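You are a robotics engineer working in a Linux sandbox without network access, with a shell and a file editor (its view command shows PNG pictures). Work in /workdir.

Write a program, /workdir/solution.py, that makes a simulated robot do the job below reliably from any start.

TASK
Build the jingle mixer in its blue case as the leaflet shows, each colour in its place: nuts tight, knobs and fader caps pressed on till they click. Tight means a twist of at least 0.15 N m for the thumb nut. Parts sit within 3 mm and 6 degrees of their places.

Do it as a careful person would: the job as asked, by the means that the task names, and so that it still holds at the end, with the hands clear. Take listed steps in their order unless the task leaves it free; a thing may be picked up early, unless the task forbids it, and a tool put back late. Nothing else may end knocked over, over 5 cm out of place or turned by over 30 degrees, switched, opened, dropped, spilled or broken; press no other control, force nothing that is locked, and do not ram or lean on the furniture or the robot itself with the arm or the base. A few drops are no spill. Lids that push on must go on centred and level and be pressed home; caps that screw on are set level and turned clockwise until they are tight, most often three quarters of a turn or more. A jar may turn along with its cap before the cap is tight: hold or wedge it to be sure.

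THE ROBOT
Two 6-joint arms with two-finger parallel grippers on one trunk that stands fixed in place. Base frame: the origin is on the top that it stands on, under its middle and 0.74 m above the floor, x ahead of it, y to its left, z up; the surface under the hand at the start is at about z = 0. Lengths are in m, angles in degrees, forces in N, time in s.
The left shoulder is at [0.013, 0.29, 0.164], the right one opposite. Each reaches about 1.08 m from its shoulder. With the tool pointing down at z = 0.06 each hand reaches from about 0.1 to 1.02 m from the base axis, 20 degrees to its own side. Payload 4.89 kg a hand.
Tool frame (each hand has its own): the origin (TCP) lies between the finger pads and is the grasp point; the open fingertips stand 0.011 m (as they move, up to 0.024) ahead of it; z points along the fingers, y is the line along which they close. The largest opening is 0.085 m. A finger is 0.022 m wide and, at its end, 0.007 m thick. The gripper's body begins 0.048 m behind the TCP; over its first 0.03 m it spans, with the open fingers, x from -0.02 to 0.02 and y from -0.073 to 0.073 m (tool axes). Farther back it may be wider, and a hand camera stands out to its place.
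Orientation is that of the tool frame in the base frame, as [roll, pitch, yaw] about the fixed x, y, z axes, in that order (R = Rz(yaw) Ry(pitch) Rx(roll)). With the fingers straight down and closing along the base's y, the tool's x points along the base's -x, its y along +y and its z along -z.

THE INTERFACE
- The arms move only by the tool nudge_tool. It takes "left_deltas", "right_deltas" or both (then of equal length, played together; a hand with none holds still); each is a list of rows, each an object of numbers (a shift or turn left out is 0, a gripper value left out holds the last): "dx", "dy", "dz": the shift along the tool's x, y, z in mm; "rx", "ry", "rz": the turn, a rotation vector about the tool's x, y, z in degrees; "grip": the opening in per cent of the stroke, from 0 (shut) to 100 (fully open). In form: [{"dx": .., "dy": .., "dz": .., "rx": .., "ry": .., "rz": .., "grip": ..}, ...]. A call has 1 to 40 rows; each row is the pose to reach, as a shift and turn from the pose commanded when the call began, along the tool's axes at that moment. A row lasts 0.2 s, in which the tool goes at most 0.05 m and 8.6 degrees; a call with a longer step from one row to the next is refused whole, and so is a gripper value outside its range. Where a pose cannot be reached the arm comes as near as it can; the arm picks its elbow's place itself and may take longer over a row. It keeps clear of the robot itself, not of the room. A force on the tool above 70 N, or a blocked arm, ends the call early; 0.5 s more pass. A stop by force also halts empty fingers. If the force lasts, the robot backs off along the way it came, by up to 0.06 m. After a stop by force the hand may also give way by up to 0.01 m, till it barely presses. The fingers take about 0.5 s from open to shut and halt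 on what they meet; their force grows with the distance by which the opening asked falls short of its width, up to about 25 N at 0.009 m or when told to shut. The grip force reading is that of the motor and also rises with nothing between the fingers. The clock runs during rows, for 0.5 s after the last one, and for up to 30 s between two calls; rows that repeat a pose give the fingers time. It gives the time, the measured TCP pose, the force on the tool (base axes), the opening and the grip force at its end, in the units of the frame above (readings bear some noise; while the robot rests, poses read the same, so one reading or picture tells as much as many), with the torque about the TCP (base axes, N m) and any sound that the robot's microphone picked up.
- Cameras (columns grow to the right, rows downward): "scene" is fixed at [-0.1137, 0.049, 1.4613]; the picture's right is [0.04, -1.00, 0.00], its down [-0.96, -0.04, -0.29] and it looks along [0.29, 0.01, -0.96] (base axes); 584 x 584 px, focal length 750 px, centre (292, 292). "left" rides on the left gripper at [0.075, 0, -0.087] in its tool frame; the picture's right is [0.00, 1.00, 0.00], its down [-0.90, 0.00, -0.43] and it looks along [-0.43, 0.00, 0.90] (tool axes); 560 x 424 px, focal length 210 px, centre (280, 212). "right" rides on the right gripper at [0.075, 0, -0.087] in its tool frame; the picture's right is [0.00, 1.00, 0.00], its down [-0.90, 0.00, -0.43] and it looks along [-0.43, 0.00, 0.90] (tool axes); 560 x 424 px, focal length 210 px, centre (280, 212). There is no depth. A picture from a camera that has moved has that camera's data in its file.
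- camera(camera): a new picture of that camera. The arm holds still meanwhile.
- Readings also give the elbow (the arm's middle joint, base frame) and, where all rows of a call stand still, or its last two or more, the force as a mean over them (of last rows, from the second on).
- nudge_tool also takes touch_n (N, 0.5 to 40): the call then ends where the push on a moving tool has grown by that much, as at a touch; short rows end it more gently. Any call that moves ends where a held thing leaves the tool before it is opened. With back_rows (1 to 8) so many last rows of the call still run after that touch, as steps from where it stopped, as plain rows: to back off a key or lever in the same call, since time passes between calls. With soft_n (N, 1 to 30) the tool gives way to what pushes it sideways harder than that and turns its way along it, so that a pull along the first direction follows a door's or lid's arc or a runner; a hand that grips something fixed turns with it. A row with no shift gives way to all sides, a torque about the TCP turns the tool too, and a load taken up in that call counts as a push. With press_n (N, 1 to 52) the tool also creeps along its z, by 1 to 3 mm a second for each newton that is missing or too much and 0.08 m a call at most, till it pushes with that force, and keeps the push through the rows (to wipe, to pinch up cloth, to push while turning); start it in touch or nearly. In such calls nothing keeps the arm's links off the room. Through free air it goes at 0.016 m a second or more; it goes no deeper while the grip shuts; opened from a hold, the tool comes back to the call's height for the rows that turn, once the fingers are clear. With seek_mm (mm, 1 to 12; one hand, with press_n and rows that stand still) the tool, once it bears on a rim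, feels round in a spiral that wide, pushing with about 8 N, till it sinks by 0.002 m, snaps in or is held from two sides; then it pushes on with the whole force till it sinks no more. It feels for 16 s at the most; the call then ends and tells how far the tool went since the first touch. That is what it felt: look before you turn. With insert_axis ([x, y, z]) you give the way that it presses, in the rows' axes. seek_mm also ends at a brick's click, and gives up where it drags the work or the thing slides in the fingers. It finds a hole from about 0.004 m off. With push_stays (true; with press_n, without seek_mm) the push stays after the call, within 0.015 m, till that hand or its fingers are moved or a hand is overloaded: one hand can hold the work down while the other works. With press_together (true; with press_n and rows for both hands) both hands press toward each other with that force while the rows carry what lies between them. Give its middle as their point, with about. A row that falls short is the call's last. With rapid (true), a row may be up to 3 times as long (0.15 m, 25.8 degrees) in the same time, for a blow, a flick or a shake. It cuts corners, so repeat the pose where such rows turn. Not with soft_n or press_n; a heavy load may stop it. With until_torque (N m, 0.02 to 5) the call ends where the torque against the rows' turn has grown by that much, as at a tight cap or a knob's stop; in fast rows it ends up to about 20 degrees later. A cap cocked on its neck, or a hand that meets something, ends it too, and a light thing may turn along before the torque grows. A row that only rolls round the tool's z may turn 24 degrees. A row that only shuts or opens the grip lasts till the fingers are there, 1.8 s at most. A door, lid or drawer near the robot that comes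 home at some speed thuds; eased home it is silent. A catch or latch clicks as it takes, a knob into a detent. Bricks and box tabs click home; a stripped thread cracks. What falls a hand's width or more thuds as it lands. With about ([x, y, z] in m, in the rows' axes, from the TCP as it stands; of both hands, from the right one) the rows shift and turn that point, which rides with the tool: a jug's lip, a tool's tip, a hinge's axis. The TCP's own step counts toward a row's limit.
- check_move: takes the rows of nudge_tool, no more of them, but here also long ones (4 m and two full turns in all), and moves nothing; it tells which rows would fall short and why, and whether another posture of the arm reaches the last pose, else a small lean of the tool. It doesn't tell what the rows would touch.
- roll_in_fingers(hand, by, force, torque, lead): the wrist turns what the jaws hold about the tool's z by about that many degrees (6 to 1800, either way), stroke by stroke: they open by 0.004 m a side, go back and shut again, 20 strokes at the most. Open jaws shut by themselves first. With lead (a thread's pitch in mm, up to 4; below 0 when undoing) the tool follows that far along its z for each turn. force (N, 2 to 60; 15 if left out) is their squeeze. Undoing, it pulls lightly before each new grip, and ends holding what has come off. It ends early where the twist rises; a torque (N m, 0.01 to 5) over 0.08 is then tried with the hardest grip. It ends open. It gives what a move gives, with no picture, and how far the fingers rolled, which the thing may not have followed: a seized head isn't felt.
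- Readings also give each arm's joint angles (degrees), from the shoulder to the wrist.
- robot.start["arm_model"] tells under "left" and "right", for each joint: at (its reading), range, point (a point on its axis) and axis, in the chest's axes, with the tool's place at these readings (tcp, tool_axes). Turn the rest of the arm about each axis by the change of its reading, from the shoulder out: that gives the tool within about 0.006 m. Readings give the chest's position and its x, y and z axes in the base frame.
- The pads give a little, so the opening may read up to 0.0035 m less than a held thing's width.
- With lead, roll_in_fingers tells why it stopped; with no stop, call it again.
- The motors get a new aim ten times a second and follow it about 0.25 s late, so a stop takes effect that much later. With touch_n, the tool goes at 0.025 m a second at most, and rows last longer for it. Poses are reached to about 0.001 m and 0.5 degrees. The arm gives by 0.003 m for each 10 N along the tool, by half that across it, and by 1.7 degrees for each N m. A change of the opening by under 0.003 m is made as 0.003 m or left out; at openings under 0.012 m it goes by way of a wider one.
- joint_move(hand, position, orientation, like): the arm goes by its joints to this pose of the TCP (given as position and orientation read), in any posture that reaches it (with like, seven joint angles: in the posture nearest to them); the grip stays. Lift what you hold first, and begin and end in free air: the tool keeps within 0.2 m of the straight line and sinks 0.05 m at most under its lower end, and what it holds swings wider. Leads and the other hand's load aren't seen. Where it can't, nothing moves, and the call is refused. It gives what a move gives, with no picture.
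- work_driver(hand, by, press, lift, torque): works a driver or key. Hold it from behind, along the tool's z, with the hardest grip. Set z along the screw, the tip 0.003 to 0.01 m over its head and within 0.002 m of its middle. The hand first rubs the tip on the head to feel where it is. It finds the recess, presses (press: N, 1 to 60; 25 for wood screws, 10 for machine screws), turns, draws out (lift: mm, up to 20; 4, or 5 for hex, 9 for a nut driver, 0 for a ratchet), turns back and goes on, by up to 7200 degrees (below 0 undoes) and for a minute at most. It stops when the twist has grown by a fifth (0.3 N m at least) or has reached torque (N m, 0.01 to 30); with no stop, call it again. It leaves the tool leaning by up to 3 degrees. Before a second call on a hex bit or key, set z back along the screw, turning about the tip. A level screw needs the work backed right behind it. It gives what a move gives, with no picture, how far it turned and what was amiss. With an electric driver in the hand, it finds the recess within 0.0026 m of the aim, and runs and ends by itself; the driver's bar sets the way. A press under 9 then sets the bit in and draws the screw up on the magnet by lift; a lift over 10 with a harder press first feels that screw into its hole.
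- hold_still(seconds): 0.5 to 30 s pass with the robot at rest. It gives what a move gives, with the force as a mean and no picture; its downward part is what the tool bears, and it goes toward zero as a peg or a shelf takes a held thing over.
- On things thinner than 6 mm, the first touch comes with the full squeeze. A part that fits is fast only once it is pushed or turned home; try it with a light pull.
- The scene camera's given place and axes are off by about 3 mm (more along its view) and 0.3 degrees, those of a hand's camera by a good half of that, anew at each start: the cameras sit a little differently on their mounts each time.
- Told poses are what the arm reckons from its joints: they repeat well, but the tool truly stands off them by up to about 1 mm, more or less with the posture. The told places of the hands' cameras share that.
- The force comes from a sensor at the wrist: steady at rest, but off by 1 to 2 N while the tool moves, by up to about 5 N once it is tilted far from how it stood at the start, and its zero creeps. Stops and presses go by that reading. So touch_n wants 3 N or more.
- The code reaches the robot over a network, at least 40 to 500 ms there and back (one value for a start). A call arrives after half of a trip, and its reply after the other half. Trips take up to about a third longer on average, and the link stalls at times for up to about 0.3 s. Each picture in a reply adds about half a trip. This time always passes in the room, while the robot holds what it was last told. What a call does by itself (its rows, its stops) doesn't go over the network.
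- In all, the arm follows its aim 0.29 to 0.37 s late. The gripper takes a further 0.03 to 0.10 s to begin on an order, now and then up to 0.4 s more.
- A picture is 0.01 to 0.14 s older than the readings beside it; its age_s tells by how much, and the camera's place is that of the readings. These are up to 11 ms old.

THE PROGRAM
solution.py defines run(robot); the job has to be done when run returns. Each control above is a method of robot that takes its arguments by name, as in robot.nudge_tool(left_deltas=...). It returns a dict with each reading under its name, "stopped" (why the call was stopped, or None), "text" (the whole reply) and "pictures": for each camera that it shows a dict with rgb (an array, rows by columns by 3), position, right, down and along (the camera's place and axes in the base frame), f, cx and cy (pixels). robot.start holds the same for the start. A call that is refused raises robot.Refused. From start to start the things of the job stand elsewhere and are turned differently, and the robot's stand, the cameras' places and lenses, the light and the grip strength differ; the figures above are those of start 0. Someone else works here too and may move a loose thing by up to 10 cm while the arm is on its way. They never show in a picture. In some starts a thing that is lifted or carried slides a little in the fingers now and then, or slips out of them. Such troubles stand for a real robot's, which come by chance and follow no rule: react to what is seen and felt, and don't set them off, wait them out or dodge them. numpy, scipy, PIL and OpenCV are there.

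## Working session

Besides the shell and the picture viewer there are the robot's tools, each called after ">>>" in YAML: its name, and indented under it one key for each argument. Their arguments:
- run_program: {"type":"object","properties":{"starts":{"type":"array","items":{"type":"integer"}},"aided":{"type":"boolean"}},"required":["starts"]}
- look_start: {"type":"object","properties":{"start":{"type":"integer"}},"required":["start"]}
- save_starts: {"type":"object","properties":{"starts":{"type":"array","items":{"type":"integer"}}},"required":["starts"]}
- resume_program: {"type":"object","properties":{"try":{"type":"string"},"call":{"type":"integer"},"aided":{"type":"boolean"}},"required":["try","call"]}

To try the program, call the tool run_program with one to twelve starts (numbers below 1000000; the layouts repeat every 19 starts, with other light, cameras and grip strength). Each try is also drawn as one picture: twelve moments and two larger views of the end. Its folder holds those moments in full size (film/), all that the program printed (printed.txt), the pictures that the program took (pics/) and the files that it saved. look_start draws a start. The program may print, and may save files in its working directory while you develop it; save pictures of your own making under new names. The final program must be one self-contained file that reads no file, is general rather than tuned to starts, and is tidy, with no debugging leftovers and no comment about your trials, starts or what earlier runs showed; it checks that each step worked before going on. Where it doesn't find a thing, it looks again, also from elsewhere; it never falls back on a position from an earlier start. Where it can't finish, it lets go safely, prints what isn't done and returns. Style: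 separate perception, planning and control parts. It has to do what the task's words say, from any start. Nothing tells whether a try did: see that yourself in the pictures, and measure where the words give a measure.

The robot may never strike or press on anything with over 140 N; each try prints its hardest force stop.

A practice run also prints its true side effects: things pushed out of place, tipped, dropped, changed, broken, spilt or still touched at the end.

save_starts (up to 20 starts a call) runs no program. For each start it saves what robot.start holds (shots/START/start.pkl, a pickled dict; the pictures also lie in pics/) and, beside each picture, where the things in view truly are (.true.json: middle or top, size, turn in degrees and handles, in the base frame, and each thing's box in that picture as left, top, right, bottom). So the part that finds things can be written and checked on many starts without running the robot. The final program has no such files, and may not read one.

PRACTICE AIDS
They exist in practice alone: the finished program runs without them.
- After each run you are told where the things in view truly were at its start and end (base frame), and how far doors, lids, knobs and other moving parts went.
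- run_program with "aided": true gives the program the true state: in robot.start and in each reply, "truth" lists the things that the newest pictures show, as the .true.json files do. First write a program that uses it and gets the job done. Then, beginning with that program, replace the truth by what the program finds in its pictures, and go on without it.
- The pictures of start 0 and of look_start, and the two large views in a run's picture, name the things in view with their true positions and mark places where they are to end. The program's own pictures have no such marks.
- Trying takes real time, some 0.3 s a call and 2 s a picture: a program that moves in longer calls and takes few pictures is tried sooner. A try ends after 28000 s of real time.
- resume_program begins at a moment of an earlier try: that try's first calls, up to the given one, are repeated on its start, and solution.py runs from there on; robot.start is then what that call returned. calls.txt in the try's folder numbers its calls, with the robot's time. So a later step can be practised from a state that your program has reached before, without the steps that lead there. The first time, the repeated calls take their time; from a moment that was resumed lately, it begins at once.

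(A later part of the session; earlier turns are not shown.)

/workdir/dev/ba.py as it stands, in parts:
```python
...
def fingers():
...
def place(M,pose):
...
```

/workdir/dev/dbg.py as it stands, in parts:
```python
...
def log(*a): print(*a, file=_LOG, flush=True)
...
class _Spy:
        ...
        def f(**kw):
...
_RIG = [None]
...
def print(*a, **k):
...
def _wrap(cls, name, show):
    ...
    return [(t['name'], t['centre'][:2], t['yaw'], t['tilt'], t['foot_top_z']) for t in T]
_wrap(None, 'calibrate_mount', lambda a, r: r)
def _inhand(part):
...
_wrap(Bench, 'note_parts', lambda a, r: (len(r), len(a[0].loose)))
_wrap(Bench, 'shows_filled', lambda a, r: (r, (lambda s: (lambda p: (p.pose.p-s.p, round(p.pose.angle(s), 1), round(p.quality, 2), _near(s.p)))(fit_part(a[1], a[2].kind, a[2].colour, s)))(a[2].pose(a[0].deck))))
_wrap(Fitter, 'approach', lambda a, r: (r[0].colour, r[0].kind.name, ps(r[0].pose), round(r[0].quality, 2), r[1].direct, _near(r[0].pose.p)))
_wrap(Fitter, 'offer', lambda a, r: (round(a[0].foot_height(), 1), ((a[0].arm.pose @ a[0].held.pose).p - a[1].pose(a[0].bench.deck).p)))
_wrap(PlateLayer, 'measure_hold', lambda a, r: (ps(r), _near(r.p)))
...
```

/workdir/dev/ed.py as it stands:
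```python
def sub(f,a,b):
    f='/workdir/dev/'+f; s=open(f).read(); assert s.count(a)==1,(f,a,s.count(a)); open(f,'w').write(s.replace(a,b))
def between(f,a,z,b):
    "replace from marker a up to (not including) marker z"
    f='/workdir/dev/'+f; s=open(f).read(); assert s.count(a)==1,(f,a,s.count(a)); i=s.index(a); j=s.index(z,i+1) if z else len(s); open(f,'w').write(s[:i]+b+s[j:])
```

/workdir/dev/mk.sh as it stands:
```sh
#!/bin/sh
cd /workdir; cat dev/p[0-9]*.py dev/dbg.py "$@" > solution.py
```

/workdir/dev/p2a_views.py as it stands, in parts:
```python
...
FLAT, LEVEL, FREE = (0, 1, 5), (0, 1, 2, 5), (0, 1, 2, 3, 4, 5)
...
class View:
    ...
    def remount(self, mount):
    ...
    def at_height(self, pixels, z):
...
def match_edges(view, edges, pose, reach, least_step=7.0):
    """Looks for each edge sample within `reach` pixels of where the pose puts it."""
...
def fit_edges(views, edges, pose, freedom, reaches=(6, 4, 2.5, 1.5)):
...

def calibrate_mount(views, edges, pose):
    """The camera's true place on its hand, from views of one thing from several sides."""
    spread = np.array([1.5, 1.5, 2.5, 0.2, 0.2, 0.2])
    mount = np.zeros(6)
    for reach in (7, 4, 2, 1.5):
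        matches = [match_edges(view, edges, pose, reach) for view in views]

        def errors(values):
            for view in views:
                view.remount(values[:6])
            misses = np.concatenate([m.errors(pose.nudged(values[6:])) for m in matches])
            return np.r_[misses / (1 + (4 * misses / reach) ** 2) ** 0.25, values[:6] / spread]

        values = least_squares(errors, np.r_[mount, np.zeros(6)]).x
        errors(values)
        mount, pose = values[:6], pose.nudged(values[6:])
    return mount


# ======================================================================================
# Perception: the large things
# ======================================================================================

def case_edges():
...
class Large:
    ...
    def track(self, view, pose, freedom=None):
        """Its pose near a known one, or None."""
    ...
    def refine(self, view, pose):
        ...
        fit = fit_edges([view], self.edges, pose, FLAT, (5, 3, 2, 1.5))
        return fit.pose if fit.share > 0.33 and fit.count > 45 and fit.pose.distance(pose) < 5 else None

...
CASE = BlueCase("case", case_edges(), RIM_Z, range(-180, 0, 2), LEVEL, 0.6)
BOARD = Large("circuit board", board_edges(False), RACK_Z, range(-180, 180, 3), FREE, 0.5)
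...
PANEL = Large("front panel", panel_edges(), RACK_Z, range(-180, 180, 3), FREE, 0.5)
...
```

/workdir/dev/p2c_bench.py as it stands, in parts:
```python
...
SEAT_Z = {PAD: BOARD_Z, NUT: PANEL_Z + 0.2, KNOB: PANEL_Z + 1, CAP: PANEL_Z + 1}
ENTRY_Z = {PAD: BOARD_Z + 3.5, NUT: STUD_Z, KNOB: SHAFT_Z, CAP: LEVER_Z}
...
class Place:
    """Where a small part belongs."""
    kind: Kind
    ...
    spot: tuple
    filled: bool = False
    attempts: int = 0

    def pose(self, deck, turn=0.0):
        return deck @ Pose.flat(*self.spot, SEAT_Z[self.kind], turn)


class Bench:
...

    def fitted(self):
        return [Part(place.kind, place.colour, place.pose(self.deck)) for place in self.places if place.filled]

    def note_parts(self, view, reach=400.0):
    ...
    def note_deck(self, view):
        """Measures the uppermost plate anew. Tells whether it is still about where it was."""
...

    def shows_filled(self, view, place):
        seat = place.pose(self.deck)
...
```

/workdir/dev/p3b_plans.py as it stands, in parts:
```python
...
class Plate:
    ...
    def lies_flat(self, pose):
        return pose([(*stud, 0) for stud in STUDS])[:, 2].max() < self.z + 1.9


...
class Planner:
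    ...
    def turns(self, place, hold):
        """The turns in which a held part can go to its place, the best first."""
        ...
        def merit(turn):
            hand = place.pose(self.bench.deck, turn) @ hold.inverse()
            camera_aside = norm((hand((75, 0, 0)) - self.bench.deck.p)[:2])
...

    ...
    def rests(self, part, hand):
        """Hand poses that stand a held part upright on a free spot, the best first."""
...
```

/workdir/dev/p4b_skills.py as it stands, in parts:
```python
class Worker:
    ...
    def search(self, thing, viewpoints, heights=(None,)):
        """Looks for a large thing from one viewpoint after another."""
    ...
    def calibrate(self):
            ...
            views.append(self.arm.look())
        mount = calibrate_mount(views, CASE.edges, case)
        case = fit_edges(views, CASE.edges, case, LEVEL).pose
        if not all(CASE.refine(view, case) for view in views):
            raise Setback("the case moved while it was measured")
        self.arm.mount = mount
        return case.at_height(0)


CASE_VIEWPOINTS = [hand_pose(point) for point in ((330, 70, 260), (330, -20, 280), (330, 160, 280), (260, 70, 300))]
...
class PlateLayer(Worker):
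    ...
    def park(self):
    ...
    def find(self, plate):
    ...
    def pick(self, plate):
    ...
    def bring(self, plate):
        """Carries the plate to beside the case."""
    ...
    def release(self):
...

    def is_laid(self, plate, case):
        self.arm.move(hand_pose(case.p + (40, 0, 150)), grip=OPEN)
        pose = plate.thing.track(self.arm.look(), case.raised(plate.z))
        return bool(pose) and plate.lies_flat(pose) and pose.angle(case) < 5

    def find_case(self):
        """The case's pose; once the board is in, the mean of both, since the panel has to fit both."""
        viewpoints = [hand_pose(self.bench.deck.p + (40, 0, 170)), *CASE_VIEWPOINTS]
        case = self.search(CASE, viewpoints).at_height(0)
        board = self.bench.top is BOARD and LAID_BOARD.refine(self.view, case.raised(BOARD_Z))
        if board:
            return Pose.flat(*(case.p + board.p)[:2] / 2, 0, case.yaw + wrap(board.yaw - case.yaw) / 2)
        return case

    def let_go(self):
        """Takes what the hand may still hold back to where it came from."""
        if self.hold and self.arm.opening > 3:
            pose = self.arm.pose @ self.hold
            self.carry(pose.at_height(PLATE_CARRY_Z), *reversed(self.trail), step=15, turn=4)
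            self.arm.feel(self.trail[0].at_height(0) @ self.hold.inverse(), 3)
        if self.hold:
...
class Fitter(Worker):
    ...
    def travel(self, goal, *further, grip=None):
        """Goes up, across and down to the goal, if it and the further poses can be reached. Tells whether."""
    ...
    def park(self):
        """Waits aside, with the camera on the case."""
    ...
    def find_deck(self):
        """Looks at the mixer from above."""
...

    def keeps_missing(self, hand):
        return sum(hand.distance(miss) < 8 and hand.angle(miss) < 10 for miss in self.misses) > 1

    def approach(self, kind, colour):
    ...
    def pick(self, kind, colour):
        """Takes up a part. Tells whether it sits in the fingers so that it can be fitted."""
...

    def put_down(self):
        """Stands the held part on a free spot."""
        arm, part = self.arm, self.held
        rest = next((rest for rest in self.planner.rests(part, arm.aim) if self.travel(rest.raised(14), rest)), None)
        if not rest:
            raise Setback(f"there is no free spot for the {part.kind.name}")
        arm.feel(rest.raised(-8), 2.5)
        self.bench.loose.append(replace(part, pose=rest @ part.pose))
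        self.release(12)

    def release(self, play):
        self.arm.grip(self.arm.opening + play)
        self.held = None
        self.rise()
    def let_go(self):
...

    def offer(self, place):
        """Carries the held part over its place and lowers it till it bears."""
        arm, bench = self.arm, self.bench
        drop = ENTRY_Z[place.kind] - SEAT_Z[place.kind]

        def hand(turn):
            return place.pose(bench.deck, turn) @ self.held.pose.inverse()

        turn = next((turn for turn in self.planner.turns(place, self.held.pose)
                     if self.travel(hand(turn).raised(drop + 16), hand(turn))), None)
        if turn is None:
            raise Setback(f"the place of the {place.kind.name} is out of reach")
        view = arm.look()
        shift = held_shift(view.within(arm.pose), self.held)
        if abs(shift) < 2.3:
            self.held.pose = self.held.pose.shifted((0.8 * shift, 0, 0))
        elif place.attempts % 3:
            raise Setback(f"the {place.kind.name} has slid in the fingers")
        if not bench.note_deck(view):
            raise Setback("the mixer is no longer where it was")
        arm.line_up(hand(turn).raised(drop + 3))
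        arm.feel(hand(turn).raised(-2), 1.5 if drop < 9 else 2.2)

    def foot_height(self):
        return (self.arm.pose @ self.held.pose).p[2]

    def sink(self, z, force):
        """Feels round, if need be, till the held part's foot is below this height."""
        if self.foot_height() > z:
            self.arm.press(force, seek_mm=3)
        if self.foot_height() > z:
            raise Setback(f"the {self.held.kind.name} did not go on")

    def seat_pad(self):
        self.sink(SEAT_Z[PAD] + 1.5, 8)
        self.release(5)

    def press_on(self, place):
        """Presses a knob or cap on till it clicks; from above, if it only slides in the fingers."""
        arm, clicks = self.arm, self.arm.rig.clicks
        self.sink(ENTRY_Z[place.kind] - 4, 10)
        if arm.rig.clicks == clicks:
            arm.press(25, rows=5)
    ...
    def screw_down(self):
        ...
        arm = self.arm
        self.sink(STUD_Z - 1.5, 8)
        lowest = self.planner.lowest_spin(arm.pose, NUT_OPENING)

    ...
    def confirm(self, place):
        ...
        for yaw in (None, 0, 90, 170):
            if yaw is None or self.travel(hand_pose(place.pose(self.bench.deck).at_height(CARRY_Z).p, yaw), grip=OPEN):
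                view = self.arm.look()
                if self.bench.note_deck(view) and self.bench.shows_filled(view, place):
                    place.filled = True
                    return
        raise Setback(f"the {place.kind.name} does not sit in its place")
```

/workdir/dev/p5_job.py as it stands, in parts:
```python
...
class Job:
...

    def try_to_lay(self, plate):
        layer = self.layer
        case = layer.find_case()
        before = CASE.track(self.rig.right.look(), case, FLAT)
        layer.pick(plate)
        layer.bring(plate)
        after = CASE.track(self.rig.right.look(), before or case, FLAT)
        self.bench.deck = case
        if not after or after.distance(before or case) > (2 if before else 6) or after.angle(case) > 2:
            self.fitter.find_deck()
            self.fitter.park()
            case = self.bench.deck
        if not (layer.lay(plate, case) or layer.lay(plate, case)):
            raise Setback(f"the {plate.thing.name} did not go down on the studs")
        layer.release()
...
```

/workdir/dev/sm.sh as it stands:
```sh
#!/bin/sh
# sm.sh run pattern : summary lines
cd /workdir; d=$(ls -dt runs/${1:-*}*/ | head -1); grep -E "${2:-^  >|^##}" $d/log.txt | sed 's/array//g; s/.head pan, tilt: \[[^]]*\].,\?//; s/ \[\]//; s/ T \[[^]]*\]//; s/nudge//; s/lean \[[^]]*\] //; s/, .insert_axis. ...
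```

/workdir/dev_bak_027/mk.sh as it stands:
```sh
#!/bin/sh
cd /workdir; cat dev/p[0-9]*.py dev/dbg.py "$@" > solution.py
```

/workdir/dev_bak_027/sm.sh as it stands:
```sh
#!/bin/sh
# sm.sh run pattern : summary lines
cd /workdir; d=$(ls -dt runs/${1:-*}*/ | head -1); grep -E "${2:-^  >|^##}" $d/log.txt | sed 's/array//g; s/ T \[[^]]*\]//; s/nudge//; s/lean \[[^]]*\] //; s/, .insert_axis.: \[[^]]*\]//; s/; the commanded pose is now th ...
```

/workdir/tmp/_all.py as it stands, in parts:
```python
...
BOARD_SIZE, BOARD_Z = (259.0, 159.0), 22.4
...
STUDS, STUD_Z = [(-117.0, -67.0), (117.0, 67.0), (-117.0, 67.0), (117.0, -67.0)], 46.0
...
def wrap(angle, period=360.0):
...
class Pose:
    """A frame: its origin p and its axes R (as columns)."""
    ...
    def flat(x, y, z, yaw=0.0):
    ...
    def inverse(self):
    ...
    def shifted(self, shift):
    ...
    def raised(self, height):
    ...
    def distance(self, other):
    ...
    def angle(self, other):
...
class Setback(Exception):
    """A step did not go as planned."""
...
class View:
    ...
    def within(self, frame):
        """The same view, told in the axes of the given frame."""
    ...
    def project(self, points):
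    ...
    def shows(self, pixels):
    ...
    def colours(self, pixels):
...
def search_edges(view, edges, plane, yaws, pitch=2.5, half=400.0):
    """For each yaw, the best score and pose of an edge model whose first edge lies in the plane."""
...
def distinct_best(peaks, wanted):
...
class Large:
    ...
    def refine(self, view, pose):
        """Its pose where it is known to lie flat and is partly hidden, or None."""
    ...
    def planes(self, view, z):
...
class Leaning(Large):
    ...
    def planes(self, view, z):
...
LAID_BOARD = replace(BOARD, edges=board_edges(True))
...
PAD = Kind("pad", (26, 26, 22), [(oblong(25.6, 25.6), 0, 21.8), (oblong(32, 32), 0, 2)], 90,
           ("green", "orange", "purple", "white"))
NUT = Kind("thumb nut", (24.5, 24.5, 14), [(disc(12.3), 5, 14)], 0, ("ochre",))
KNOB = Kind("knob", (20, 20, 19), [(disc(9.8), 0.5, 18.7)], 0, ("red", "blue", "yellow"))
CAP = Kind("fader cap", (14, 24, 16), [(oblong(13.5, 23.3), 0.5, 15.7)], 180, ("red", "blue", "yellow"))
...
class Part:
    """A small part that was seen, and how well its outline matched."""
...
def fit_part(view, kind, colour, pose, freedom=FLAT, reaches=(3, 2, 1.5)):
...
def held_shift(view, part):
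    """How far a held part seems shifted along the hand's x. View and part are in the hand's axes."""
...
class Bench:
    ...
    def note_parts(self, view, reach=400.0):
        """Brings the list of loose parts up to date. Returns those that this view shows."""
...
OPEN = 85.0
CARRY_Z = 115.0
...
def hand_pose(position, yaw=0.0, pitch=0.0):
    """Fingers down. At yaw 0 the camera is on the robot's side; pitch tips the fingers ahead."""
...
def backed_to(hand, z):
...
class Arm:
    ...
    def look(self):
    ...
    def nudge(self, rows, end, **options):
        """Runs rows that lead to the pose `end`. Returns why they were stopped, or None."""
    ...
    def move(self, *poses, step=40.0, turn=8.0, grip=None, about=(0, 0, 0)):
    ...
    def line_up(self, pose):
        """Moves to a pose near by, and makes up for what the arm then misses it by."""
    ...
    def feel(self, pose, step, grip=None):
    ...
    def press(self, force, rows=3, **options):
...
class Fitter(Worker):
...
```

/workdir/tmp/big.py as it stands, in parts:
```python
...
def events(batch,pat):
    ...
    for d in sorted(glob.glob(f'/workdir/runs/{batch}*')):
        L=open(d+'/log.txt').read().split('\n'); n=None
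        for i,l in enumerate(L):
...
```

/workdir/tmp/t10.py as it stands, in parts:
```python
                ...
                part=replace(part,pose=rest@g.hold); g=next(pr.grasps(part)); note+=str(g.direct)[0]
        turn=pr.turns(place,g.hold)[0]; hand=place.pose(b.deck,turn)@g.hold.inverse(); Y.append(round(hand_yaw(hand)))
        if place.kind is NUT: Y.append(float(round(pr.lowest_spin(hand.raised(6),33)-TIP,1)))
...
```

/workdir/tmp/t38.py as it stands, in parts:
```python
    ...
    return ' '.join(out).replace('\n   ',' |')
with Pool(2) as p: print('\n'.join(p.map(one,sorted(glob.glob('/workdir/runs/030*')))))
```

```bash
cd /workdir/dev; cat > e_.py <<'E'
from ed import *
between('p2a_views.py','def calibrate_mount','# =====','''def calibrate_mount(views, edges, pose):
    """The camera's true place on its hand, from views from several sides of one thing on the table."""
    spread = np.array([1.5, 1.5, 2.5, 0.2, 0.2, 0.2])
    values = np.r_[np.zeros(6), pose.p[:2], pose.yaw]

    def adopt(values):
        for view in views:
            view.remount(values[:6])
        return Pose.flat(*values[6:8], 0, values[8])

    def errors(values, matches, scale):
        trial = adopt(values)
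        misses = np.concatenate([m.errors(trial) for m in matches])
        return np.r_[misses / (1 + (misses / scale) ** 2) ** 0.25, values[:6] / spread]

    for reach in (10, 7, 4, 2, 1.5):
        pose = adopt(values)
        matches = [match_edges(view, edges, pose, reach) for view in views]
        values = least_squares(errors, values, args=(matches, reach / 4)).x
    return values[:6], adopt(values)


''')
sub('p2a_views.py','fit.share > 0.33 and','fit.share > 0.3 and')
sub('p4b_skills.py','''        mount = calibrate_mount(views, CASE.edges, case)
        case = fit_edges(views, CASE.edges, case, LEVEL).pose
''','''        mount, case = calibrate_mount(views, CASE.edges, case)
''')
sub('p4b_skills.py','''        self.arm.mount = mount
        return case.at_height(0)''','''        self.arm.mount = mount
        return case''')
sub('dbg.py',"'calibrate_mount', lambda a, r: r)","'calibrate_mount', lambda a, r: r[0])")
E
python e_.py; rm e_.py; cd ../tmp; cat > t39.py <<'E'
from big import *
for d in sorted(glob.glob('/workdir/runs/030*'))+sorted(glob.glob('/workdir/runs/029*')):
  run=d.split('/')[-1]; L=open(d+'/log.txt').read().split('\n'); o=[]
  for h in ('right','left'):
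    cams=[int(l.split()[0]) for l in L if ' camera '+h in l]
    views=[V(run,n) for n in cams[1:6]]; v0=V(run,cams[0]); case=CASE.find(v0)
    m,P=calibrate_mount(views,CASE.edges,case)
    o.append(f"{m.round(1)} {min(fit_edges([v],CASE.edges,P,FLAT,(5,3,2,1.5)).share for v in views):.2f}")
  for _,i,L,n in events(run,r"> measure_hold"):
    a=nums(L[i])
    if a[2]<41:
        v=V(run,n); v.remount(m); th=PANEL if a[2]>30 else BOARD
        p=th.track(v,Pose.flat(*a[:4])); o.append(p and f'{p.p[2]:.1f}/{p([(*s,0) for s in STUDS])[:,2].max():.1f}')
  print(run,*o)
E
python t39.py
```

```text
030_start51 [-1.3 -0.1 -4.2  0.  -0.   0.2] 0.97 [ 0.4  0.5 -0.5 -0.1  0.1  0.1] 1.00 22.7/23.2 37.0/37.3
030_start52 [-0.6  0.1  1.4 -0.2  0.  -0. ] 0.92 [-0.9 -1.4 -0.2  0.1  0.   0. ] 0.93 23.0/23.3 37.5/38.0
030_start53 [-1.4 -0.9 -3.4 -0.1  0.1  0.1] 0.99 [-0.3 -1.4  4.  -0.2  0.3 -0.1] 0.96 None 22.4/22.8 39.7/41.4 37.0/37.1
030_start54 [-0.6 -0.6  0.5 -0.1 -0.1 -0.2] 0.91 [ 0.8 -0.2 -2.8 -0.1  0.   0. ] 0.91 22.9/23.1 22.7/22.9 22.8/23.0 22.7/23.0 37.2/37.4
030_start55 [ 1.3 -0.  -0.6 -0.   0.  -0.1] 0.96 [-1.7 -2.   0.5 -0.1 -0.  -0. ] 0.98 22.5/22.8 39.5/40.0 36.9/37.0
030_start56 [-1.5  1.6  1.4 -0.  -0.1  0.1] 0.92 [-0.3  0.6 -4.4  0.1 -0.  -0. ] 0.98 22.5/22.7 40.2/40.7 37.1/37.4
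030_start58 [-2.  -0.9  4.3  0.1  0.2 -0.1] 0.88 [-0.4  0.2  1.   0.1  0.  -0.1] 0.99 22.7/23.1 40.0/40.4 37.5/37.7
030_start59 [ 0.1 -1.   1.  -0.1  0.  -0. ] 0.97 [ 0.5  1.4  0.2 -0.2 -0.  -0.1] 0.82 22.5/22.6 37.3/37.6
030_start61 [ 2.2  1.8  1.4 -0.2  0.2  0.2] 0.95 [ 1.3 -0.1  2.4  0.  -0.1 -0.2] 0.99 22.5/22.6 40.2/42.2 37.2/37.5
030_start62 [ 1.2  1.7 -3.1 -0.1 -0.  -0.1] 1.00 [-0.1  1.1  0.1  0.1  0.1 -0. ] 0.98 22.7/23.2 37.0/37.3
030_start64 [-0.6  1.6 -0.8 -0.   0.1 -0. ] 0.97 [-0.5 -0.3  4.   0.1 -0.  -0.1] 0.94 None 23.0/23.2
030_start66 [ 0.7  0.2  0.2 -0.  -0.   0. ] 0.98 [ 0.3  0.3 -3.  -0.2 -0.1 -0. ] 0.95 22.7/22.9 37.1/37.2
029_start39 [-0.2  1.1 -2.1 -0.1  0.2 -0.1] 0.93 [-0.2  0.5 -0.7  0.1 -0.  -0.1] 0.90 22.8/23.3
029_start40 [ 0.4  1.9  4.2 -0.2  0.1  0. ] 0.88 [ 0.8 -0.3  0.5  0.   0.1 -0. ] 0.90 22.7/23.1
029_start41 [-0.5  0.  -0.2 -0.1  0.1  0. ] 0.94 [-2.1 -1.5  1.   0.   0.2 -0.4] 0.90 22.7/23.1 38.5/39.9 36.7/36.9
029_start42 [-0.8  1.6 -2.2 -0.1 -0.1 -0. ] 0.95 [ 1.   0.8 -0.   0.  -0.1 -0.1] 0.99 22.5/22.5
029_start43 [ 0.1 -0.6 -0.8 -0.  -0.   0. ] 0.85 [ 0.7  0.8  0.9 -0.1 -0.1 -0.1] 0.96 22.6/22.8
029_start44 [ 1.2  1.2  1.1  0.1 -0.2 -0. ] 0.83 [ 1.   0.8 -3.7 -0.1 -0.1 -0.1] 0.91 22.7/22.8 36.6/36.8
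029_start45 [ 1.6  2.1  2.8 -0.1  0.2  0.1] 0.96 [-1.9  0.2  1.   0.1  0.  -0.2] 0.98 22.7/23.0
029_start46 [ 1.9  0.4 -1.2 -0.1  0.1  0.1] 0.99 [-0.3  1.7  1.2 -0.3 -0.1 -0. ] 0.98 23.0/23.4 40.3/40.4 37.3/37.4
029_start47 [-0.6  2.9 -1.7 -0.1  0.   0.3] 0.93 [ 0.4  0.9 -0.6  0.1  0.1 -0.1] 0.92 22.8/23.1
029_start48 [-0.1  1.2 -0.4 -0.  -0.   0. ] 0.87 [-0.  -0.4 -2.4 -0.1 -0.1 -0.1] 0.99 22.6/22.8 37.3/37.5
029_start49 [-2.1  2.8 -0.9 -0.  -0.   0.1] 0.96 [ 0.2  0.8 -2.4 -0.  -0.1 -0.2] 0.95 22.9/23.0
029_start50 [-0.2  0.2 -4.4  0.2  0.2 -0.2] 0.98 [-1.5  1.6 -2.4 -0.1  0.2 -0.3] 0.99 22.6/22.8
```

```bash
cd /workdir; dev/sm.sh 030_start53 '.' 200 | sed -n '/^4[89] /,/^76 /p'; dev/sm.sh 030_start53 '.' 200 | grep -B6 -A1 'met something'; grep -h measure_hold runs/030*/log.txt | awk '{for(i=1;i<=NF;i++) if($i=="tilt") printf "%s ",$(i+1)}' | tr -d "',"
```

```text
48 t89/65 l [340.4 419.5 239.9] yaw -0.1 F [0.2, -0.5, 0.0] w 85.3 0.1 
49 camera left
 > search ('circuit board', '[258.3 449.9 19.4] yaw -92.98 tilt 0.47')
50 check every row is in reach
51 t92/68 l [289.8 451.9 123.7] yaw -3.4 F [0.0, -0.9, 0.4] w 24.4 0.0 
52 camera left
53 t95/69 l [280.3 453. 82.5] yaw -2.9 F [0.0, -0.2, 0.4] w 24.4 0.0 
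54 t97/70 l {'touch_n': 4.5} [274. 452.5 55. ] yaw -2.8 F [0.4, -0.1, 0.3] w 24.4 0.1 
55 t99/72 l [274.1 452.5 55.1] yaw -2.8 F [0.7, -0.4, 0.4] w 6.1 21.7 
56 t102/74 l [273.9 452.4 115.9] yaw -2.8 F [0.3, -0.5, -2.0] w 6.1 22.3 
57 camera left
 > measure_hold ('[258.8 448.3 79.7] yaw -93.18 tilt 0.26', [('circuit board', [0.258, 0.449], -93.0, 0, [0.077, 0.108])])
58 t105/77 l [334.6 404.7 116. ] yaw 0.4 F [0.0, 0.1, -1.9] w 6.1 21.9 
59 camera right
60 t109/80 l [235.3 113.1 115.8] yaw 0.4 F [0.5, 0.1, -2.0] w 6.1 21.9 
61 camera left
 > measure_hold ('[220.2 108.6 79.4] yaw -89.99 tilt 0.15', [('circuit board', [0.22, 0.109], -90.0, 0, [0.076, 0.108])])
62 t111/83 l [236.2 112.6 96.2] yaw 0.4 F [0.4, -0.5, -1.2] w 6.1 21.9 
63 camera left
 > measure_hold ('[221.1 107.9 60.6] yaw -89.96 tilt 0.26', [('circuit board', [0.221, 0.109], -90.0, 0, [0.057, 0.089])])
64 t113/85 l [234.7 113.6 92.5] yaw 0.8 F [0.0, -0.4, -1.2] w 6.1 21.9 
65 t115/86 l [235. 112.8 91.7] yaw 0.2 F [0.3, -0.1, -1.3] w 6.1 22.1 
66 t118/88 l {'touch_n': 4.5} [234.9 112.8 76.3] yaw 0.2 F [0.3, -0.8, 0.7] w 6.1 21.9 ['stop 11 (left hand): TOUCH']
67 camera left
 > measure_hold ('[219.7 108. 40.5] yaw -89.94 tilt 0.11', [('circuit board', [0.219, 0.109], -90.0, 0, [0.037, 0.068])])
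68 t128/100 l {'press_n': 8, 'seek_mm': 3} [234.3 113.8 58.4] yaw -0.3 F [0.4, -1.3, 1.2] w 6.1 22.3 ['the left tool went since the first touch: [-0.0014, 0.0008, -0.0007]', 'stop 3 (left hand): it sa
69 t129/102 l {'touch_n': 4.5} [234.4 114. 58.4] yaw -0.3 F [0.2, -0.7, 0.7] w 6.1 22.4 ['stop 2 (left hand): TOUCH']
70 camera left
 > measure_hold ('[219.2 109.6 23.3] yaw -89.96 tilt 0.13', [('circuit board', [0.219, 0.11], -90.0, 0, [0.02, 0.051])])
71 t131/105 l [234.4 114. 58.3] yaw -0.3 F [0.4, -0.6, 0.2] w 18.1 0.1 
72 t133/106 l [249.8 113.5 130.3] yaw -0.3 F [-0.2, -0.1, 0.0] w 18.1 0.1 
73 t135/106 l [260.4 108.1 149.9] yaw 0.1 F [-0.5, 0.4, 0.3] w 85.3 0.0 
74 camera left
75 t138/109 l [379.9 399.9 250.3] yaw 0.1 F [-0.6, -0.9, -0.1] w 85.3 0.1 
76 t142/111 l [193.4 839.9 350.8] yaw 59.9 F [0.3, -0.6, 0.0] w 85.3 0.1 
111 t213/169 r [ 336.4 -286.9 80. ] yaw -0.3 F [-0.1, -0.2, 0.5] w 45.1 0.1 
112 camera right
 > note_parts (7, 14)
 > approach ('purple', 'pad', '[ 335.2 -286.5 4. ] yaw -0.34', 1.0, True, [('purple jingle pad', [0.335, -0.286], -90.0, 0, [0.004, 0.026])])
113 t215/172 r [ 336. -286.2 60.3] yaw -0.2 F [-0.2, 0.1, 0.6] w 39.9 0.0 
114 t217/174 r {'touch_n': 4.5} [ 336.4 -286.1 48.2] yaw -0.2 F [-0.4, -0.5, 1.6] w 39.9 0.1 ['stop 5 (right hand): TOUCH']
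## Setback: the fingers met something beside the pad.
115 t218/176 r [ 336.4 -286.1 48.2] yaw -0.2 F [-0.2, 0.0, 0.3] w 48.1 0.0 
0.26 0.25 0.25 0.16 1.66 0.10 0.10 0.08 0.34 0.19 0.20 0.08 1.55 0.60 0.28 0.15 0.26 0.15 0.26 0.11 0.13 5.06 1.66 0.29 0.95 0.05 0.43 0.11 0.12 0.06 0.32 0.19 0.16 0.13 0.50 0.09 0.04 0.08 0.49 0.20 0.15 0.14 1.66 0.39 0.08 0.09 0.11 0.41 0.18 0.17 3.95 0.98 0.25 0.25 0.03 0.18 0.29 0.23 0.11 7.61 0.51 0.10 0.26 0.19 0.37 0.05 0.09 0.13 3.10 0.38 0.08 0.16 0.16 0.24 0.23 0.21 0.05 0.69 0.67 0.42 0.12 0.16 5.46 0.30 0.07 4.00 1.58 0.19 0.84 0.14 0.33 0.12 0.39 0.25 1.84 0.69 0.07 0.06 0.17 0.32 0.32 0.24 0.14 0.10 0.26 0.09 0.12 0.14 6.20 0.33 0.32 0.10 
```

```bash
cd /workdir/dev; cat > e_.py <<'E'
from ed import *
F='p4b_skills.py'
between(F,'    def is_laid(self','    def let_go(self):\n        """Takes what','''    def is_laid(self, plate, case):
        for offset in ((40, 0, 150), (20, 30, 180)):
            self.arm.move(hand_pose(case.p + offset), grip=OPEN)
            pose = plate.thing.track(self.arm.look(), case.raised(plate.z))
            if pose and plate.lies_flat(pose) and pose.angle(case) < 5:
                return True
        return False

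    def find_case(self):
        """The case's pose, or None if it is covered. With the board in, the mean of both, as the panel fits both."""
        try:
            case = self.search(CASE, [hand_pose(self.bench.deck.p + (40, 0, 170)), *CASE_VIEWPOINTS]).at_height(0)
        except Setback:
            return None
        board = self.bench.top is BOARD and LAID_BOARD.refine(self.view, case.raised(BOARD_Z))
        if board:
            return Pose.flat(*(case.p + board.p)[:2] / 2, 0, case.yaw + wrap(board.yaw - case.yaw) / 2)
        return case

''')
between('p5_job.py','    def try_to_lay','        if not (layer.lay','''    def try_to_lay(self, plate):
        """The left hand measures the case. While it fetches the plate, the right one watches that the case stays."""
        layer, bench = self.layer, self.bench
        case = layer.find_case()
        bench.deck = case or bench.deck
        before = case and CASE.track(self.rig.right.look(), case, FLAT)
        layer.pick(plate)
        layer.bring(plate)
        after = case and CASE.track(self.rig.right.look(), before or case, FLAT)
        if not after or after.distance(before or case) > (2 if before else 6) or after.angle(case) > 2:
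            self.fitter.find_deck()
            self.fitter.park()
        case = bench.deck
''')
sub('p3b_plans.py','self.z + 1.9','self.z + 1.8')
between(F,'    def offer(self, place):','    def press_on(self','''    def offer(self, place):
        """Carries the held part over its place and lowers it till it bears."""
        arm, bench = self.arm, self.bench
        drop = ENTRY_Z[place.kind] - SEAT_Z[place.kind]

        def hand(turn):
            return bench.seat(place, turn) @ self.held.pose.inverse()

        turn = next((turn for turn in self.planner.turns(place, self.held.pose)
                     if self.travel(hand(turn).raised(drop + 16), hand(turn))), None)
        if turn is None:
            raise Setback(f"the place of the {place.kind.name} is out of reach")
        view = arm.look()
        if abs(held_shift(view.within(arm.pose), self.held)) > 2.7 and place.attempts % 3:
            raise Setback(f"the {place.kind.name} has slid in the fingers")
        if not bench.note_deck(view):
            raise Setback("the mixer is no longer where it was")
        arm.line_up(hand(turn).raised(drop + 6))
        arm.feel(hand(turn).raised(-2), 1.7 if drop < 9 else 2.2)

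    def foot_height(self):
        return (self.arm.pose @ self.held.pose).p[2]

    def sink(self, z, force, least_drop):
        """Presses, and then feels round, till the held part's foot is below z or has dropped. Tells whether."""
        z = max(z, self.foot_height() - least_drop)
        for options in ({"rows": 5}, {"seek_mm": 3}):
            if self.foot_height() > z:
                self.arm.press(force, **options)
        return self.foot_height() <= z

    def seat_pad(self):
        """A pad that will not sink may be in already, and low in the fingers. It is let go, and the camera tells."""
        self.sink(SEAT_Z[PAD] + 1.5, 7, 2.6)
        self.release(5)

''')
sub(F,'''        self.sink(ENTRY_Z[place.kind] - 4, 10)
''','''        if not self.sink(ENTRY_Z[place.kind] - 4, 10, 5) and arm.rig.clicks == clicks:
            raise Setback(f"the {place.kind.name} did not go on")
''')
sub(F,'''        self.sink(STUD_Z - 1.5, 8)
''','''        if not self.sink(STUD_Z - 1.5, 8, 2.2):
            raise Setback("the nut did not go on its stud")
''')
B='p2c_bench.py'
sub(B,'''    """Where a small part belongs."""''','''    """Where a small part belongs. Once it is filled, `offset` is how far from there the part was seen."""''')
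sub(B,'''    filled: bool = False
    attempts: int = 0

    def pose(self, deck, turn=0.0):
        return deck @ Pose.flat(*self.spot, SEAT_Z[self.kind], turn)
''','''    filled: bool = False
    offset: tuple = (0.0, 0.0)
    attempts: int = 0
''')
sub(B,'''    def fitted(self):
        return [Part(place.kind, place.colour, place.pose(self.deck)) for place in self.places if place.filled]
''','''    def seat(self, place, turn=0.0):
        """A place's pose. The panel has play on the studs and shafts; the parts that are on them show how it lies."""
        guide = {NUT: NUT, KNOB: KNOB, CAP: KNOB}.get(place.kind)
        offsets = [other.offset for other in self.places if other.filled and other.kind is guide]
        spot = place.spot + np.sum([(0, 0), *offsets], 0) / (len(offsets) + 0.5)
        return self.deck @ Pose.flat(*spot, SEAT_Z[place.kind], turn)

    def fitted(self):
        return [Part(place.kind, place.colour, self.seat(place)) for place in self.places if place.filled]
''')
between(B,'    def shows_filled',None,'''    def note_place(self, view, place):
        """Marks the place as filled if the view shows its part in it. Tells whether it does."""
        seat = self.seat(place)
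        part = fit_part(view, place.kind, place.colour, seat)
        if part.quality < 0.45 or part.pose.distance(seat) > 3 or part.pose.angle(seat) > 5:
            return False
        place.filled, place.offset = True, self.deck.inverse()(part.pose.p)[:2] - place.spot
        return True


''')
sub(F,'''                if self.bench.note_deck(view) and self.bench.shows_filled(view, place):
                    place.filled = True
''','''                if self.bench.note_deck(view) and self.bench.note_place(view, place):
''')
sub(F,'place.pose(self.bench.deck).at_height','self.bench.seat(place).at_height')
sub('p3b_plans.py','place.pose(self.bench.deck, turn)','self.bench.seat(place, turn)')
sub('dbg.py',"_wrap(Bench, 'shows_filled'","_wrap(Bench, 'note_place'")
sub('dbg.py',"(a[2].pose(a[0].deck))","(a[0].seat(a[2]))")
sub('dbg.py',"a[1].pose(a[0].bench.deck).p","a[0].bench.seat(a[1]).p")
between(F,'    def put_down(self):','    def release(self, play','''    def put_down(self):
        """Stands the held part on a free spot."""
        arm, part = self.arm, self.held
        for rest in self.planner.rests(part, arm.aim):
            if not self.keeps_missing(rest, 0) and self.travel(rest.raised(35), rest):
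                arm.feel(rest.raised(-8), 3.5)
                if self.foot_height() < (rest @ part.pose).p[2] + 11:
                    self.bench.loose.append(replace(part, pose=rest @ part.pose))
                    return self.release(12)
                self.misses.append(rest)
        raise Setback(f"there is no free spot for the {part.kind.name}")

''')
sub(F,'''    def keeps_missing(self, hand):
        return sum(hand.distance(miss) < 8 and hand.angle(miss) < 10 for miss in self.misses) > 1
''','''    def keeps_missing(self, hand, allowed=1):
        return sum(hand.distance(miss) < 8 and hand.angle(miss) < 10 for miss in self.misses) > allowed
''')
E
python e_.py; rm e_.py; sed -i 's/place.pose(b.deck,turn)/b.seat(place,turn)/' ../tmp/t10.py; cd ..; python tmp/t10.py 15; dev/mk.sh
```

```text
15 0.7 6.1 ['-', '2/15', '2/15', '-', '2/15', '2/15', '-', '2/15', '2/15', '-', '-', '-'] ['2/21', '-', '2/25', '-'] nob[-32. -94.]  route3,3 nob[ 280. -220.] ind(p15 w20 x0)r2T cap[ 200. -160.] ind(p30 w24 x9)rNoneT route3,2 cap[ 37. -91.]  routeNone,3 cap[ 200. -160.] ind(p15 w14 x-4)r2T
```

```bash
cd /workdir; cat > dev/x_drop.py <<'E'

def run(robot):
    job = Job(robot); job.prepare(); f = job.fitter; arm = f.arm; b = job.bench
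    rng = np.random.default_rng(int(abs(arm.mount[0])*1e4))
    for kind, colour in [(CAP,'blue'),(KNOB,'red'),(NUT,'ochre'),(PAD,'orange'),(KNOB,'yellow'),(CAP,'yellow'),(NUT,'ochre'),(PAD,'white'),(KNOB,'blue'),(PAD,'green')]:
        try:
            f.pick(kind, colour)
            rest = next(r for r in f.planner.rests(f.held, arm.aim) if f.travel(backed_to(r, CARRY_Z)))
            d = np.r_[rng.normal(0, 12, 2), 0]; w = arm.opening
            rows = arm.rows([arm.aim.shifted(d*k) for k in (-1, -1, 0, 1, 1)])
            rows[1]['grip'] = 100*(w+4)/OPEN
            arm.nudge(rows, arm.aim.shifted(d)); f.held = None
            arm.move(hand_pose(rest.at_height(130).p), grip=OPEN)
            b.note_parts(arm.look())
            print('dropped', colour, kind.name, 'at', rest.p.round(), [(t['name'], t['centre'], t['tilt']) for t in _RIG[0].robot.truth if t['tilt'] > 3 and 'panel' not in t['name']])
        except Setback as s:
            print(s); f.let_go()
    list(f.views_round(PART_VIEWPOINTS[:3]))
E
dev/mk.sh dev/x_drop.py
```

```text
(no output)
```

>>> run_program:
  starts: [60,63,65]
  aided: true

```text
start 60: the program ran to its end; ended at 214 s after 149 calls; force stops 0; side effects: none; picture: runs/031_start60/film.png
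truly, at the start (base frame, m): circuit board middle [0.326, 0.386, 0.032], turned -91.0 degrees; front panel middle [0.521, 0.383, 0.029], turned -91.0 degrees; green jingle pad middle [0.435, -0.272, 0.015], turned -90.0 degrees; orange jingle pad middle [0.435, -0.144, 0.015], turned -90.0 degrees; purple jingle pad middle [0.435, -0.336, 0.015], turned -90.0 degrees; white jingle pad middle [0.506, -0.27, 0.011], turned -141.0 degrees; thumb nut middle [0.375, -0.144, 0.011], turned -90.0 degrees; thumb nut middle [0.428, -0.197, 0.011], turned -124.0 degrees; thumb nut middle [0.375, -0.272, 0.011], turned -90.0 degrees; thumb nut middle [0.375, -0.336, 0.011], turned -90.0 degrees; red knob middle [0.318, -0.14, 0.014], turned -90.0 degrees; red knob middle [0.32, -0.226, 0.014], turned -26.0 degrees; blue knob middle [0.373, -0.206, 0.014], turned -24.0 degrees; blue knob middle [0.2, -0.068, 0.01], turned -62.0 degrees; yellow knob middle [0.318, -0.19, 0.014], turned -90.0 degrees; yellow knob middle [0.318, -0.34, 0.014], turned -90.0 degrees
truly, at the end (base frame, m): circuit board middle [0.326, 0.386, 0.032], turned -91.0 degrees; front panel middle [0.521, 0.383, 0.029], turned -91.0 degrees; green jingle pad middle [0.416, -0.275, 0.015], turned -88.0 degrees; orange jingle pad middle [0.273, -0.157, 0.015], turned -90.0 degrees; purple jingle pad middle [0.435, -0.336, 0.015], turned -90.0 degrees; white jingle pad middle [0.392, -0.165, 0.015], turned -146.0 degrees; thumb nut middle [0.319, -0.168, 0.011], turned -90.0 degrees; thumb nut middle [0.421, -0.191, 0.011], turned -109.0 degrees; thumb nut middle [0.375, -0.272, 0.011], turned -90.0 degrees; thumb nut middle [0.375, -0.336, 0.011], turned -90.0 degrees; red knob middle [0.159, -0.043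, 0.01], turned -90.0 degrees; red knob middle [0.32, -0.226, 0.014], turned -26.0 degrees; blue knob middle [0.399, -0.222, 0.014], turned -22.0 degrees; blue knob middle [0.2, -0.068, 0.01], turned -62.0 degrees; yellow knob middle [0.324, -0.269, 0.014], turned -91.0 degrees; red fader cap middle [0.206, -0.277, 0.008], turned 99.0 degrees
dropped blue fader cap at [ 160. -140.   28.] []
dropped red knob at [160. -20.  30.] []
dropped ochre thumb nut at [ 420. -200.   32.] []
dropped orange pad at [ 280. -160.   38.] []
dropped yellow knob at [ 320. -281.   35.] []
dropped yellow fader cap at [ 159. -132.   32.] []
dropped ochre thumb nut at [ 340. -160.   31.] []
dropped white pad at [ 380. -160.   37.] []
dropped blue knob at [ 380. -220.   34.] []
dropped green pad at [ 420. -280.   37.] []

start 63: the program ran to its end; ended at 233 s after 147 calls; force stops 0; side effects: none; picture: runs/031_start63/film.png
truly, at the start (base frame, m): circuit board middle [0.219, 0.383, 0.032], turned -90.0 degrees; front panel middle [0.414, 0.385, 0.029], turned -90.0 degrees; green jingle pad middle [0.35, -0.26, 0.015], turned 148.0 degrees; orange jingle pad middle [0.335, -0.144, 0.015], turned -90.0 degrees; purple jingle pad middle [0.335, -0.336, 0.015], turned -90.0 degrees; white jingle pad middle [0.335, -0.208, 0.015], turned -90.0 degrees; thumb nut middle [0.285, -0.166, 0.011], turned -91.0 degrees; thumb nut middle [0.275, -0.208, 0.011], turned -90.0 degrees; thumb nut middle [0.275, -0.272, 0.011], turned -90.0 degrees; thumb nut middle [0.275, -0.336, 0.011], turned -90.0 degrees; red knob middle [0.218, -0.14, 0.014], turned -90.0 degrees; red knob middle [0.218, -0.29, 0.014], turned -90.0 degrees; blue knob middle [0.387, -0.154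, 0.01], turned -137.0 degrees; blue knob middle [-0.025, -0.167, 0.01], turned 130.0 degrees; yellow knob middle [0.411, -0.307, 0.01], turned 100.0 degrees; yellow knob middle [0.218, -0.34, 0.014], turned -90.0 degrees
truly, at the end (base frame, m): circuit board middle [0.219, 0.383, 0.032], turned -90.0 degrees; front panel middle [0.414, 0.385, 0.029], turned -90.0 degrees; green jingle pad middle [0.334, -0.27, 0.015], turned 156.0 degrees; orange jingle pad middle [0.154, -0.147, 0.015], turned -90.0 degrees; purple jingle pad middle [0.335, -0.336, 0.015], turned -90.0 degrees; white jingle pad middle [0.451, -0.407, 0.015], turned -159.0 degrees; thumb nut middle [0.285, -0.166, 0.011], turned -91.0 degrees; thumb nut middle [0.285, -0.215, 0.011], turned -96.0 degrees; thumb nut middle [0.275, -0.272, 0.011], turned -90.0 degrees; thumb nut middle [0.415, -0.391, 0.007], turned -117.0 degrees; red knob middle [0.218, -0.14, 0.014], turned -90.0 degrees; red knob middle [0.261, -0.167, 0.014], turned -134.0 degrees; blue knob middle [0.286, -0.402, 0.01], turned -23.0 degrees; blue knob middle [-0.025, -0.167, 0.01], turned 130.0 degrees; yellow knob middle [0.411, -0.307, 0.01], turned 100.0 degrees; yellow knob middle [0.442, -0.387, 0.01], turned -86.0 degrees
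dropped blue fader cap at [360. -40.  28.] []
dropped red knob at [ 249. -182.   37.] []
the right arm was stopped: stopped in row 8 (right hand): the held thing left the tool; the commanded pose is now the measured one
dropped orange pad at [ 160. -140.   38.] []
dropped yellow knob at [ 428. -395.   32.] []
dropped yellow fader cap at [ 405. -393.   32.] []
dropped ochre thumb nut at [ 404. -399.   31.] []
dropped white pad at [ 400. -400.   34.] [('white jingle pad', [0.451, -0.407, 0.015], 98)]
dropped blue knob at [ 404. -400.   33.] [('white jingle pad', [0.451, -0.407, 0.015], 98), ('blue knob', [0.286, -0.402, 0.01], 90)]
dropped green pad at [ 320. -260.   38.] [('white jingle pad', [0.451, -0.407, 0.015], 98), ('blue knob', [0.286, -0.402, 0.01], 90)]

start 65: the program crashed; ended at 38 s after 29 calls; force stops 0; side effects: none; picture: runs/031_start65/film.png
truly, at the start (base frame, m): circuit board middle [0.315, 0.425, 0.032], turned -90.0 degrees; front panel middle [0.531, 0.419, 0.029], turned 86.0 degrees; green jingle pad middle [0.515, -0.236, 0.011], turned -70.0 degrees; orange jingle pad middle [0.349, -0.257, 0.015], turned -105.0 degrees; purple jingle pad middle [0.456, -0.296, 0.015], turned -89.0 degrees; white jingle pad middle [0.468, -0.185, 0.015], turned 3.0 degrees; thumb nut middle [0.386, -0.091, 0.011], turned -34.0 degrees; thumb nut middle [0.476, -0.126, 0.011], turned 109.0 degrees; thumb nut middle [0.394, -0.233, 0.011], turned -89.0 degrees; thumb nut middle [0.396, -0.297, 0.011], turned -89.0 degrees; red knob middle [0.334, -0.103, 0.014], turned -89.0 degrees; red knob middle [0.443, -0.25, 0.014], turned -4.0 degrees; blue knob middle [0.336, -0.203, 0.014], turned -89.0 degrees; blue knob middle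 [0.258, -0.162, 0.014], turned -84.0 degrees; yellow knob middle [0.335, -0.153, 0.014], turned -89.0 degrees; yellow knob middle [0.339, -0.303, 0.014], turned -89.0 degrees
truly, at the end (base frame, m): circuit board middle [0.315, 0.425, 0.032], turned -90.0 degrees; front panel middle [0.531, 0.419, 0.029], turned 86.0 degrees; green jingle pad middle [0.515, -0.236, 0.011], turned -70.0 degrees; orange jingle pad middle [0.349, -0.257, 0.015], turned -105.0 degrees; purple jingle pad middle [0.456, -0.296, 0.015], turned -89.0 degrees; white jingle pad middle [0.468, -0.185, 0.015], turned 3.0 degrees; thumb nut middle [0.386, -0.091, 0.011], turned -34.0 degrees; thumb nut middle [0.476, -0.126, 0.011], turned 109.0 degrees; thumb nut middle [0.394, -0.233, 0.011], turned -89.0 degrees; thumb nut middle [0.396, -0.297, 0.011], turned -89.0 degrees; red knob middle [0.334, -0.103, 0.014], turned -89.0 degrees; red knob middle [0.443, -0.25, 0.014], turned -4.0 degrees; blue knob middle [0.336, -0.203, 0.014], turned -89.0 degrees; blue knob middle [0.258, -0.162, 0.014], turned -84.0 degrees; yellow knob middle [0.335, -0.153, 0.014], turned -89.0 degrees; yellow knob middle [0.339, -0.303, 0.014], turned -89.0 degrees
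Setback: the case was not found.
Setback: the case was not found.
Setback: the case was not found.
Traceback (most recent call last):
  File "solution.py", line 1898, in run
    job = Job(robot); job.prepare(); f = job.fitter; arm = f.arm; b = job.bench
                      ~~~~~~~~~~~^^
  File "solution.py", line 1766, in prepare
    self.bench.deck = self.persist(self.fitter.calibrate, attempts=3)
                      ~~~~~~~~~~~~^^^^^^^^^^^^^^^^^^^^^^^^^^^^^^^^^^^
  File "solution.py", line 1755, in persist
    return action()
  File "solution.py", line 1334, in calibrate
    case = self.search(CASE, CASE_VIEWPOINTS)
  File "solution.py", line 1874, in g
    r = f(*a, **k)
  File "solution.py", line 1329, in search
    raise Setback(f"the {thing.name} was not found")
<run_path>.Setback: the case was not found
```

```bash
cd /workdir/tmp; grep camera ../runs/031_start65/log.txt | head -4; cat > t40.py <<'E'
from big import *
I=[]
for n in [int(l.split()[0]) for l in open('../runs/031_start65/log.txt') if 'camera' in l][:2]:
    v=V('031_start65',n); th=CASE
    peaks=[p for pl in th.planes(v,th.search_z) for p in search_edges(v,th.edges,pl,th.yaws)]
    fits=[fit_edges([v],th.edges,g,th.freedom,(7,5,4,2.5,1.5)) for g in distinct_best(peaks,4)]
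    for f in fits:
        px=v.project(f.pose(th.edges.points-1.5*th.edges.across)); print(f.pose.p,f.pose.yaw,f.share,f.count,np.median(v.colours(px[v.shows(px)]),0))
    I.append(draw(v,[(th.edges,fits[0].pose)]))
save(I,2)
E
python t40.py; cd ..; dev/sm.sh 031_start63 '^  >|^##|held thing' 200 | sed -n 5,60p | grep -v approach
```

```text
7 camera right
9 camera right
11 camera right
13 camera right
[319.06 109.13  -0.78] -90.12139259483635 1.0 220 [ 83.67  85.84 100.22]
[ 376.25 -154.8    -2.38] -178.81879865946715 0.40522875816993464 62 [138.68 127.81 120.79]
[ 375.96 -156.99   -7.2 ] 1.2391659400524682 0.39869281045751637 61 [137.24 128.84 117.63]
[318.28 222.55 -13.75] -84.13367612431534 0.171875 33 [58.33 85.07 77.46]
[319.3  109.33  -1.03] -90.02165805034593 1.0 220 [77.66 78.39 90.72]
[ 376.83 -151.94    1.75] -178.96875917846398 0.44370860927152317 67 [137.39 127.6  122.92]
[ 376.84 -151.9     1.82] 1.0205612749853317 0.4503311258278146 68 [137.29 127.55 122.87]
[314.92 222.52 -10.72] -85.28617372742089 0.203125 39 [55.01 77.74 79.34]
 > note_parts (13, 16)
 > note_parts (12, 17)
 > note_parts (4, 17)
 > note_parts (10, 17)
## dropped blue fader cap at [360. -40. 28.]
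 > note_parts (6, 17)
 > note_parts (11, 17)
## dropped red knob at [ 249. -182. 37.]
 > note_parts (10, 17)
60 t93/82 r [ 279.7 -219.5 114.6] yaw 60.2 F [-0.1, -0.5, -0.1] w 0.0 19.7 ['stop 8 (right hand): the held thing left the tool']
## the right arm was stopped: stopped in row 8 (right hand): the held thing left the tool
 > note_parts (12, 17)
 > note_parts (11, 17)
## dropped orange pad at [ 160. -140. 38.]
 > note_parts (7, 17)
 > note_parts (6, 17)
## dropped yellow knob at [ 428. -395. 32.]
 > note_parts (4, 17)
 > note_parts (9, 16)
## dropped yellow fader cap at [ 405. -393. 32.]
 > note_parts (8, 16)
 > note_parts (8, 15)
## dropped ochre thumb nut at [ 404. -399. 31.]
 > note_parts (8, 15)
 > note_parts (7, 15)
## dropped white pad at [ 400. -400. 34.] [('white jingle pad', [0.451, -0.407, 0.015], 98)]
 > note_parts (8, 15)
 > note_parts (6, 14)
## dropped blue knob at [ 404. -400. 33.] [('white jingle pad', [0.451, -0.407, 0.015], 98), ('blue knob', [0.286, -0.402, 0.01], 90)]
 > note_parts (10, 14)
 > note_parts (10, 15)
## dropped green pad at [ 320. -260. 38.] [('white jingle pad', [0.451, -0.407, 0.015], 98), ('blue knob', [0.286, -0.402, 0.01], 90)]
 > note_parts (13, 16)
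 > note_parts (8, 16)
 > note_parts (9, 16)
```

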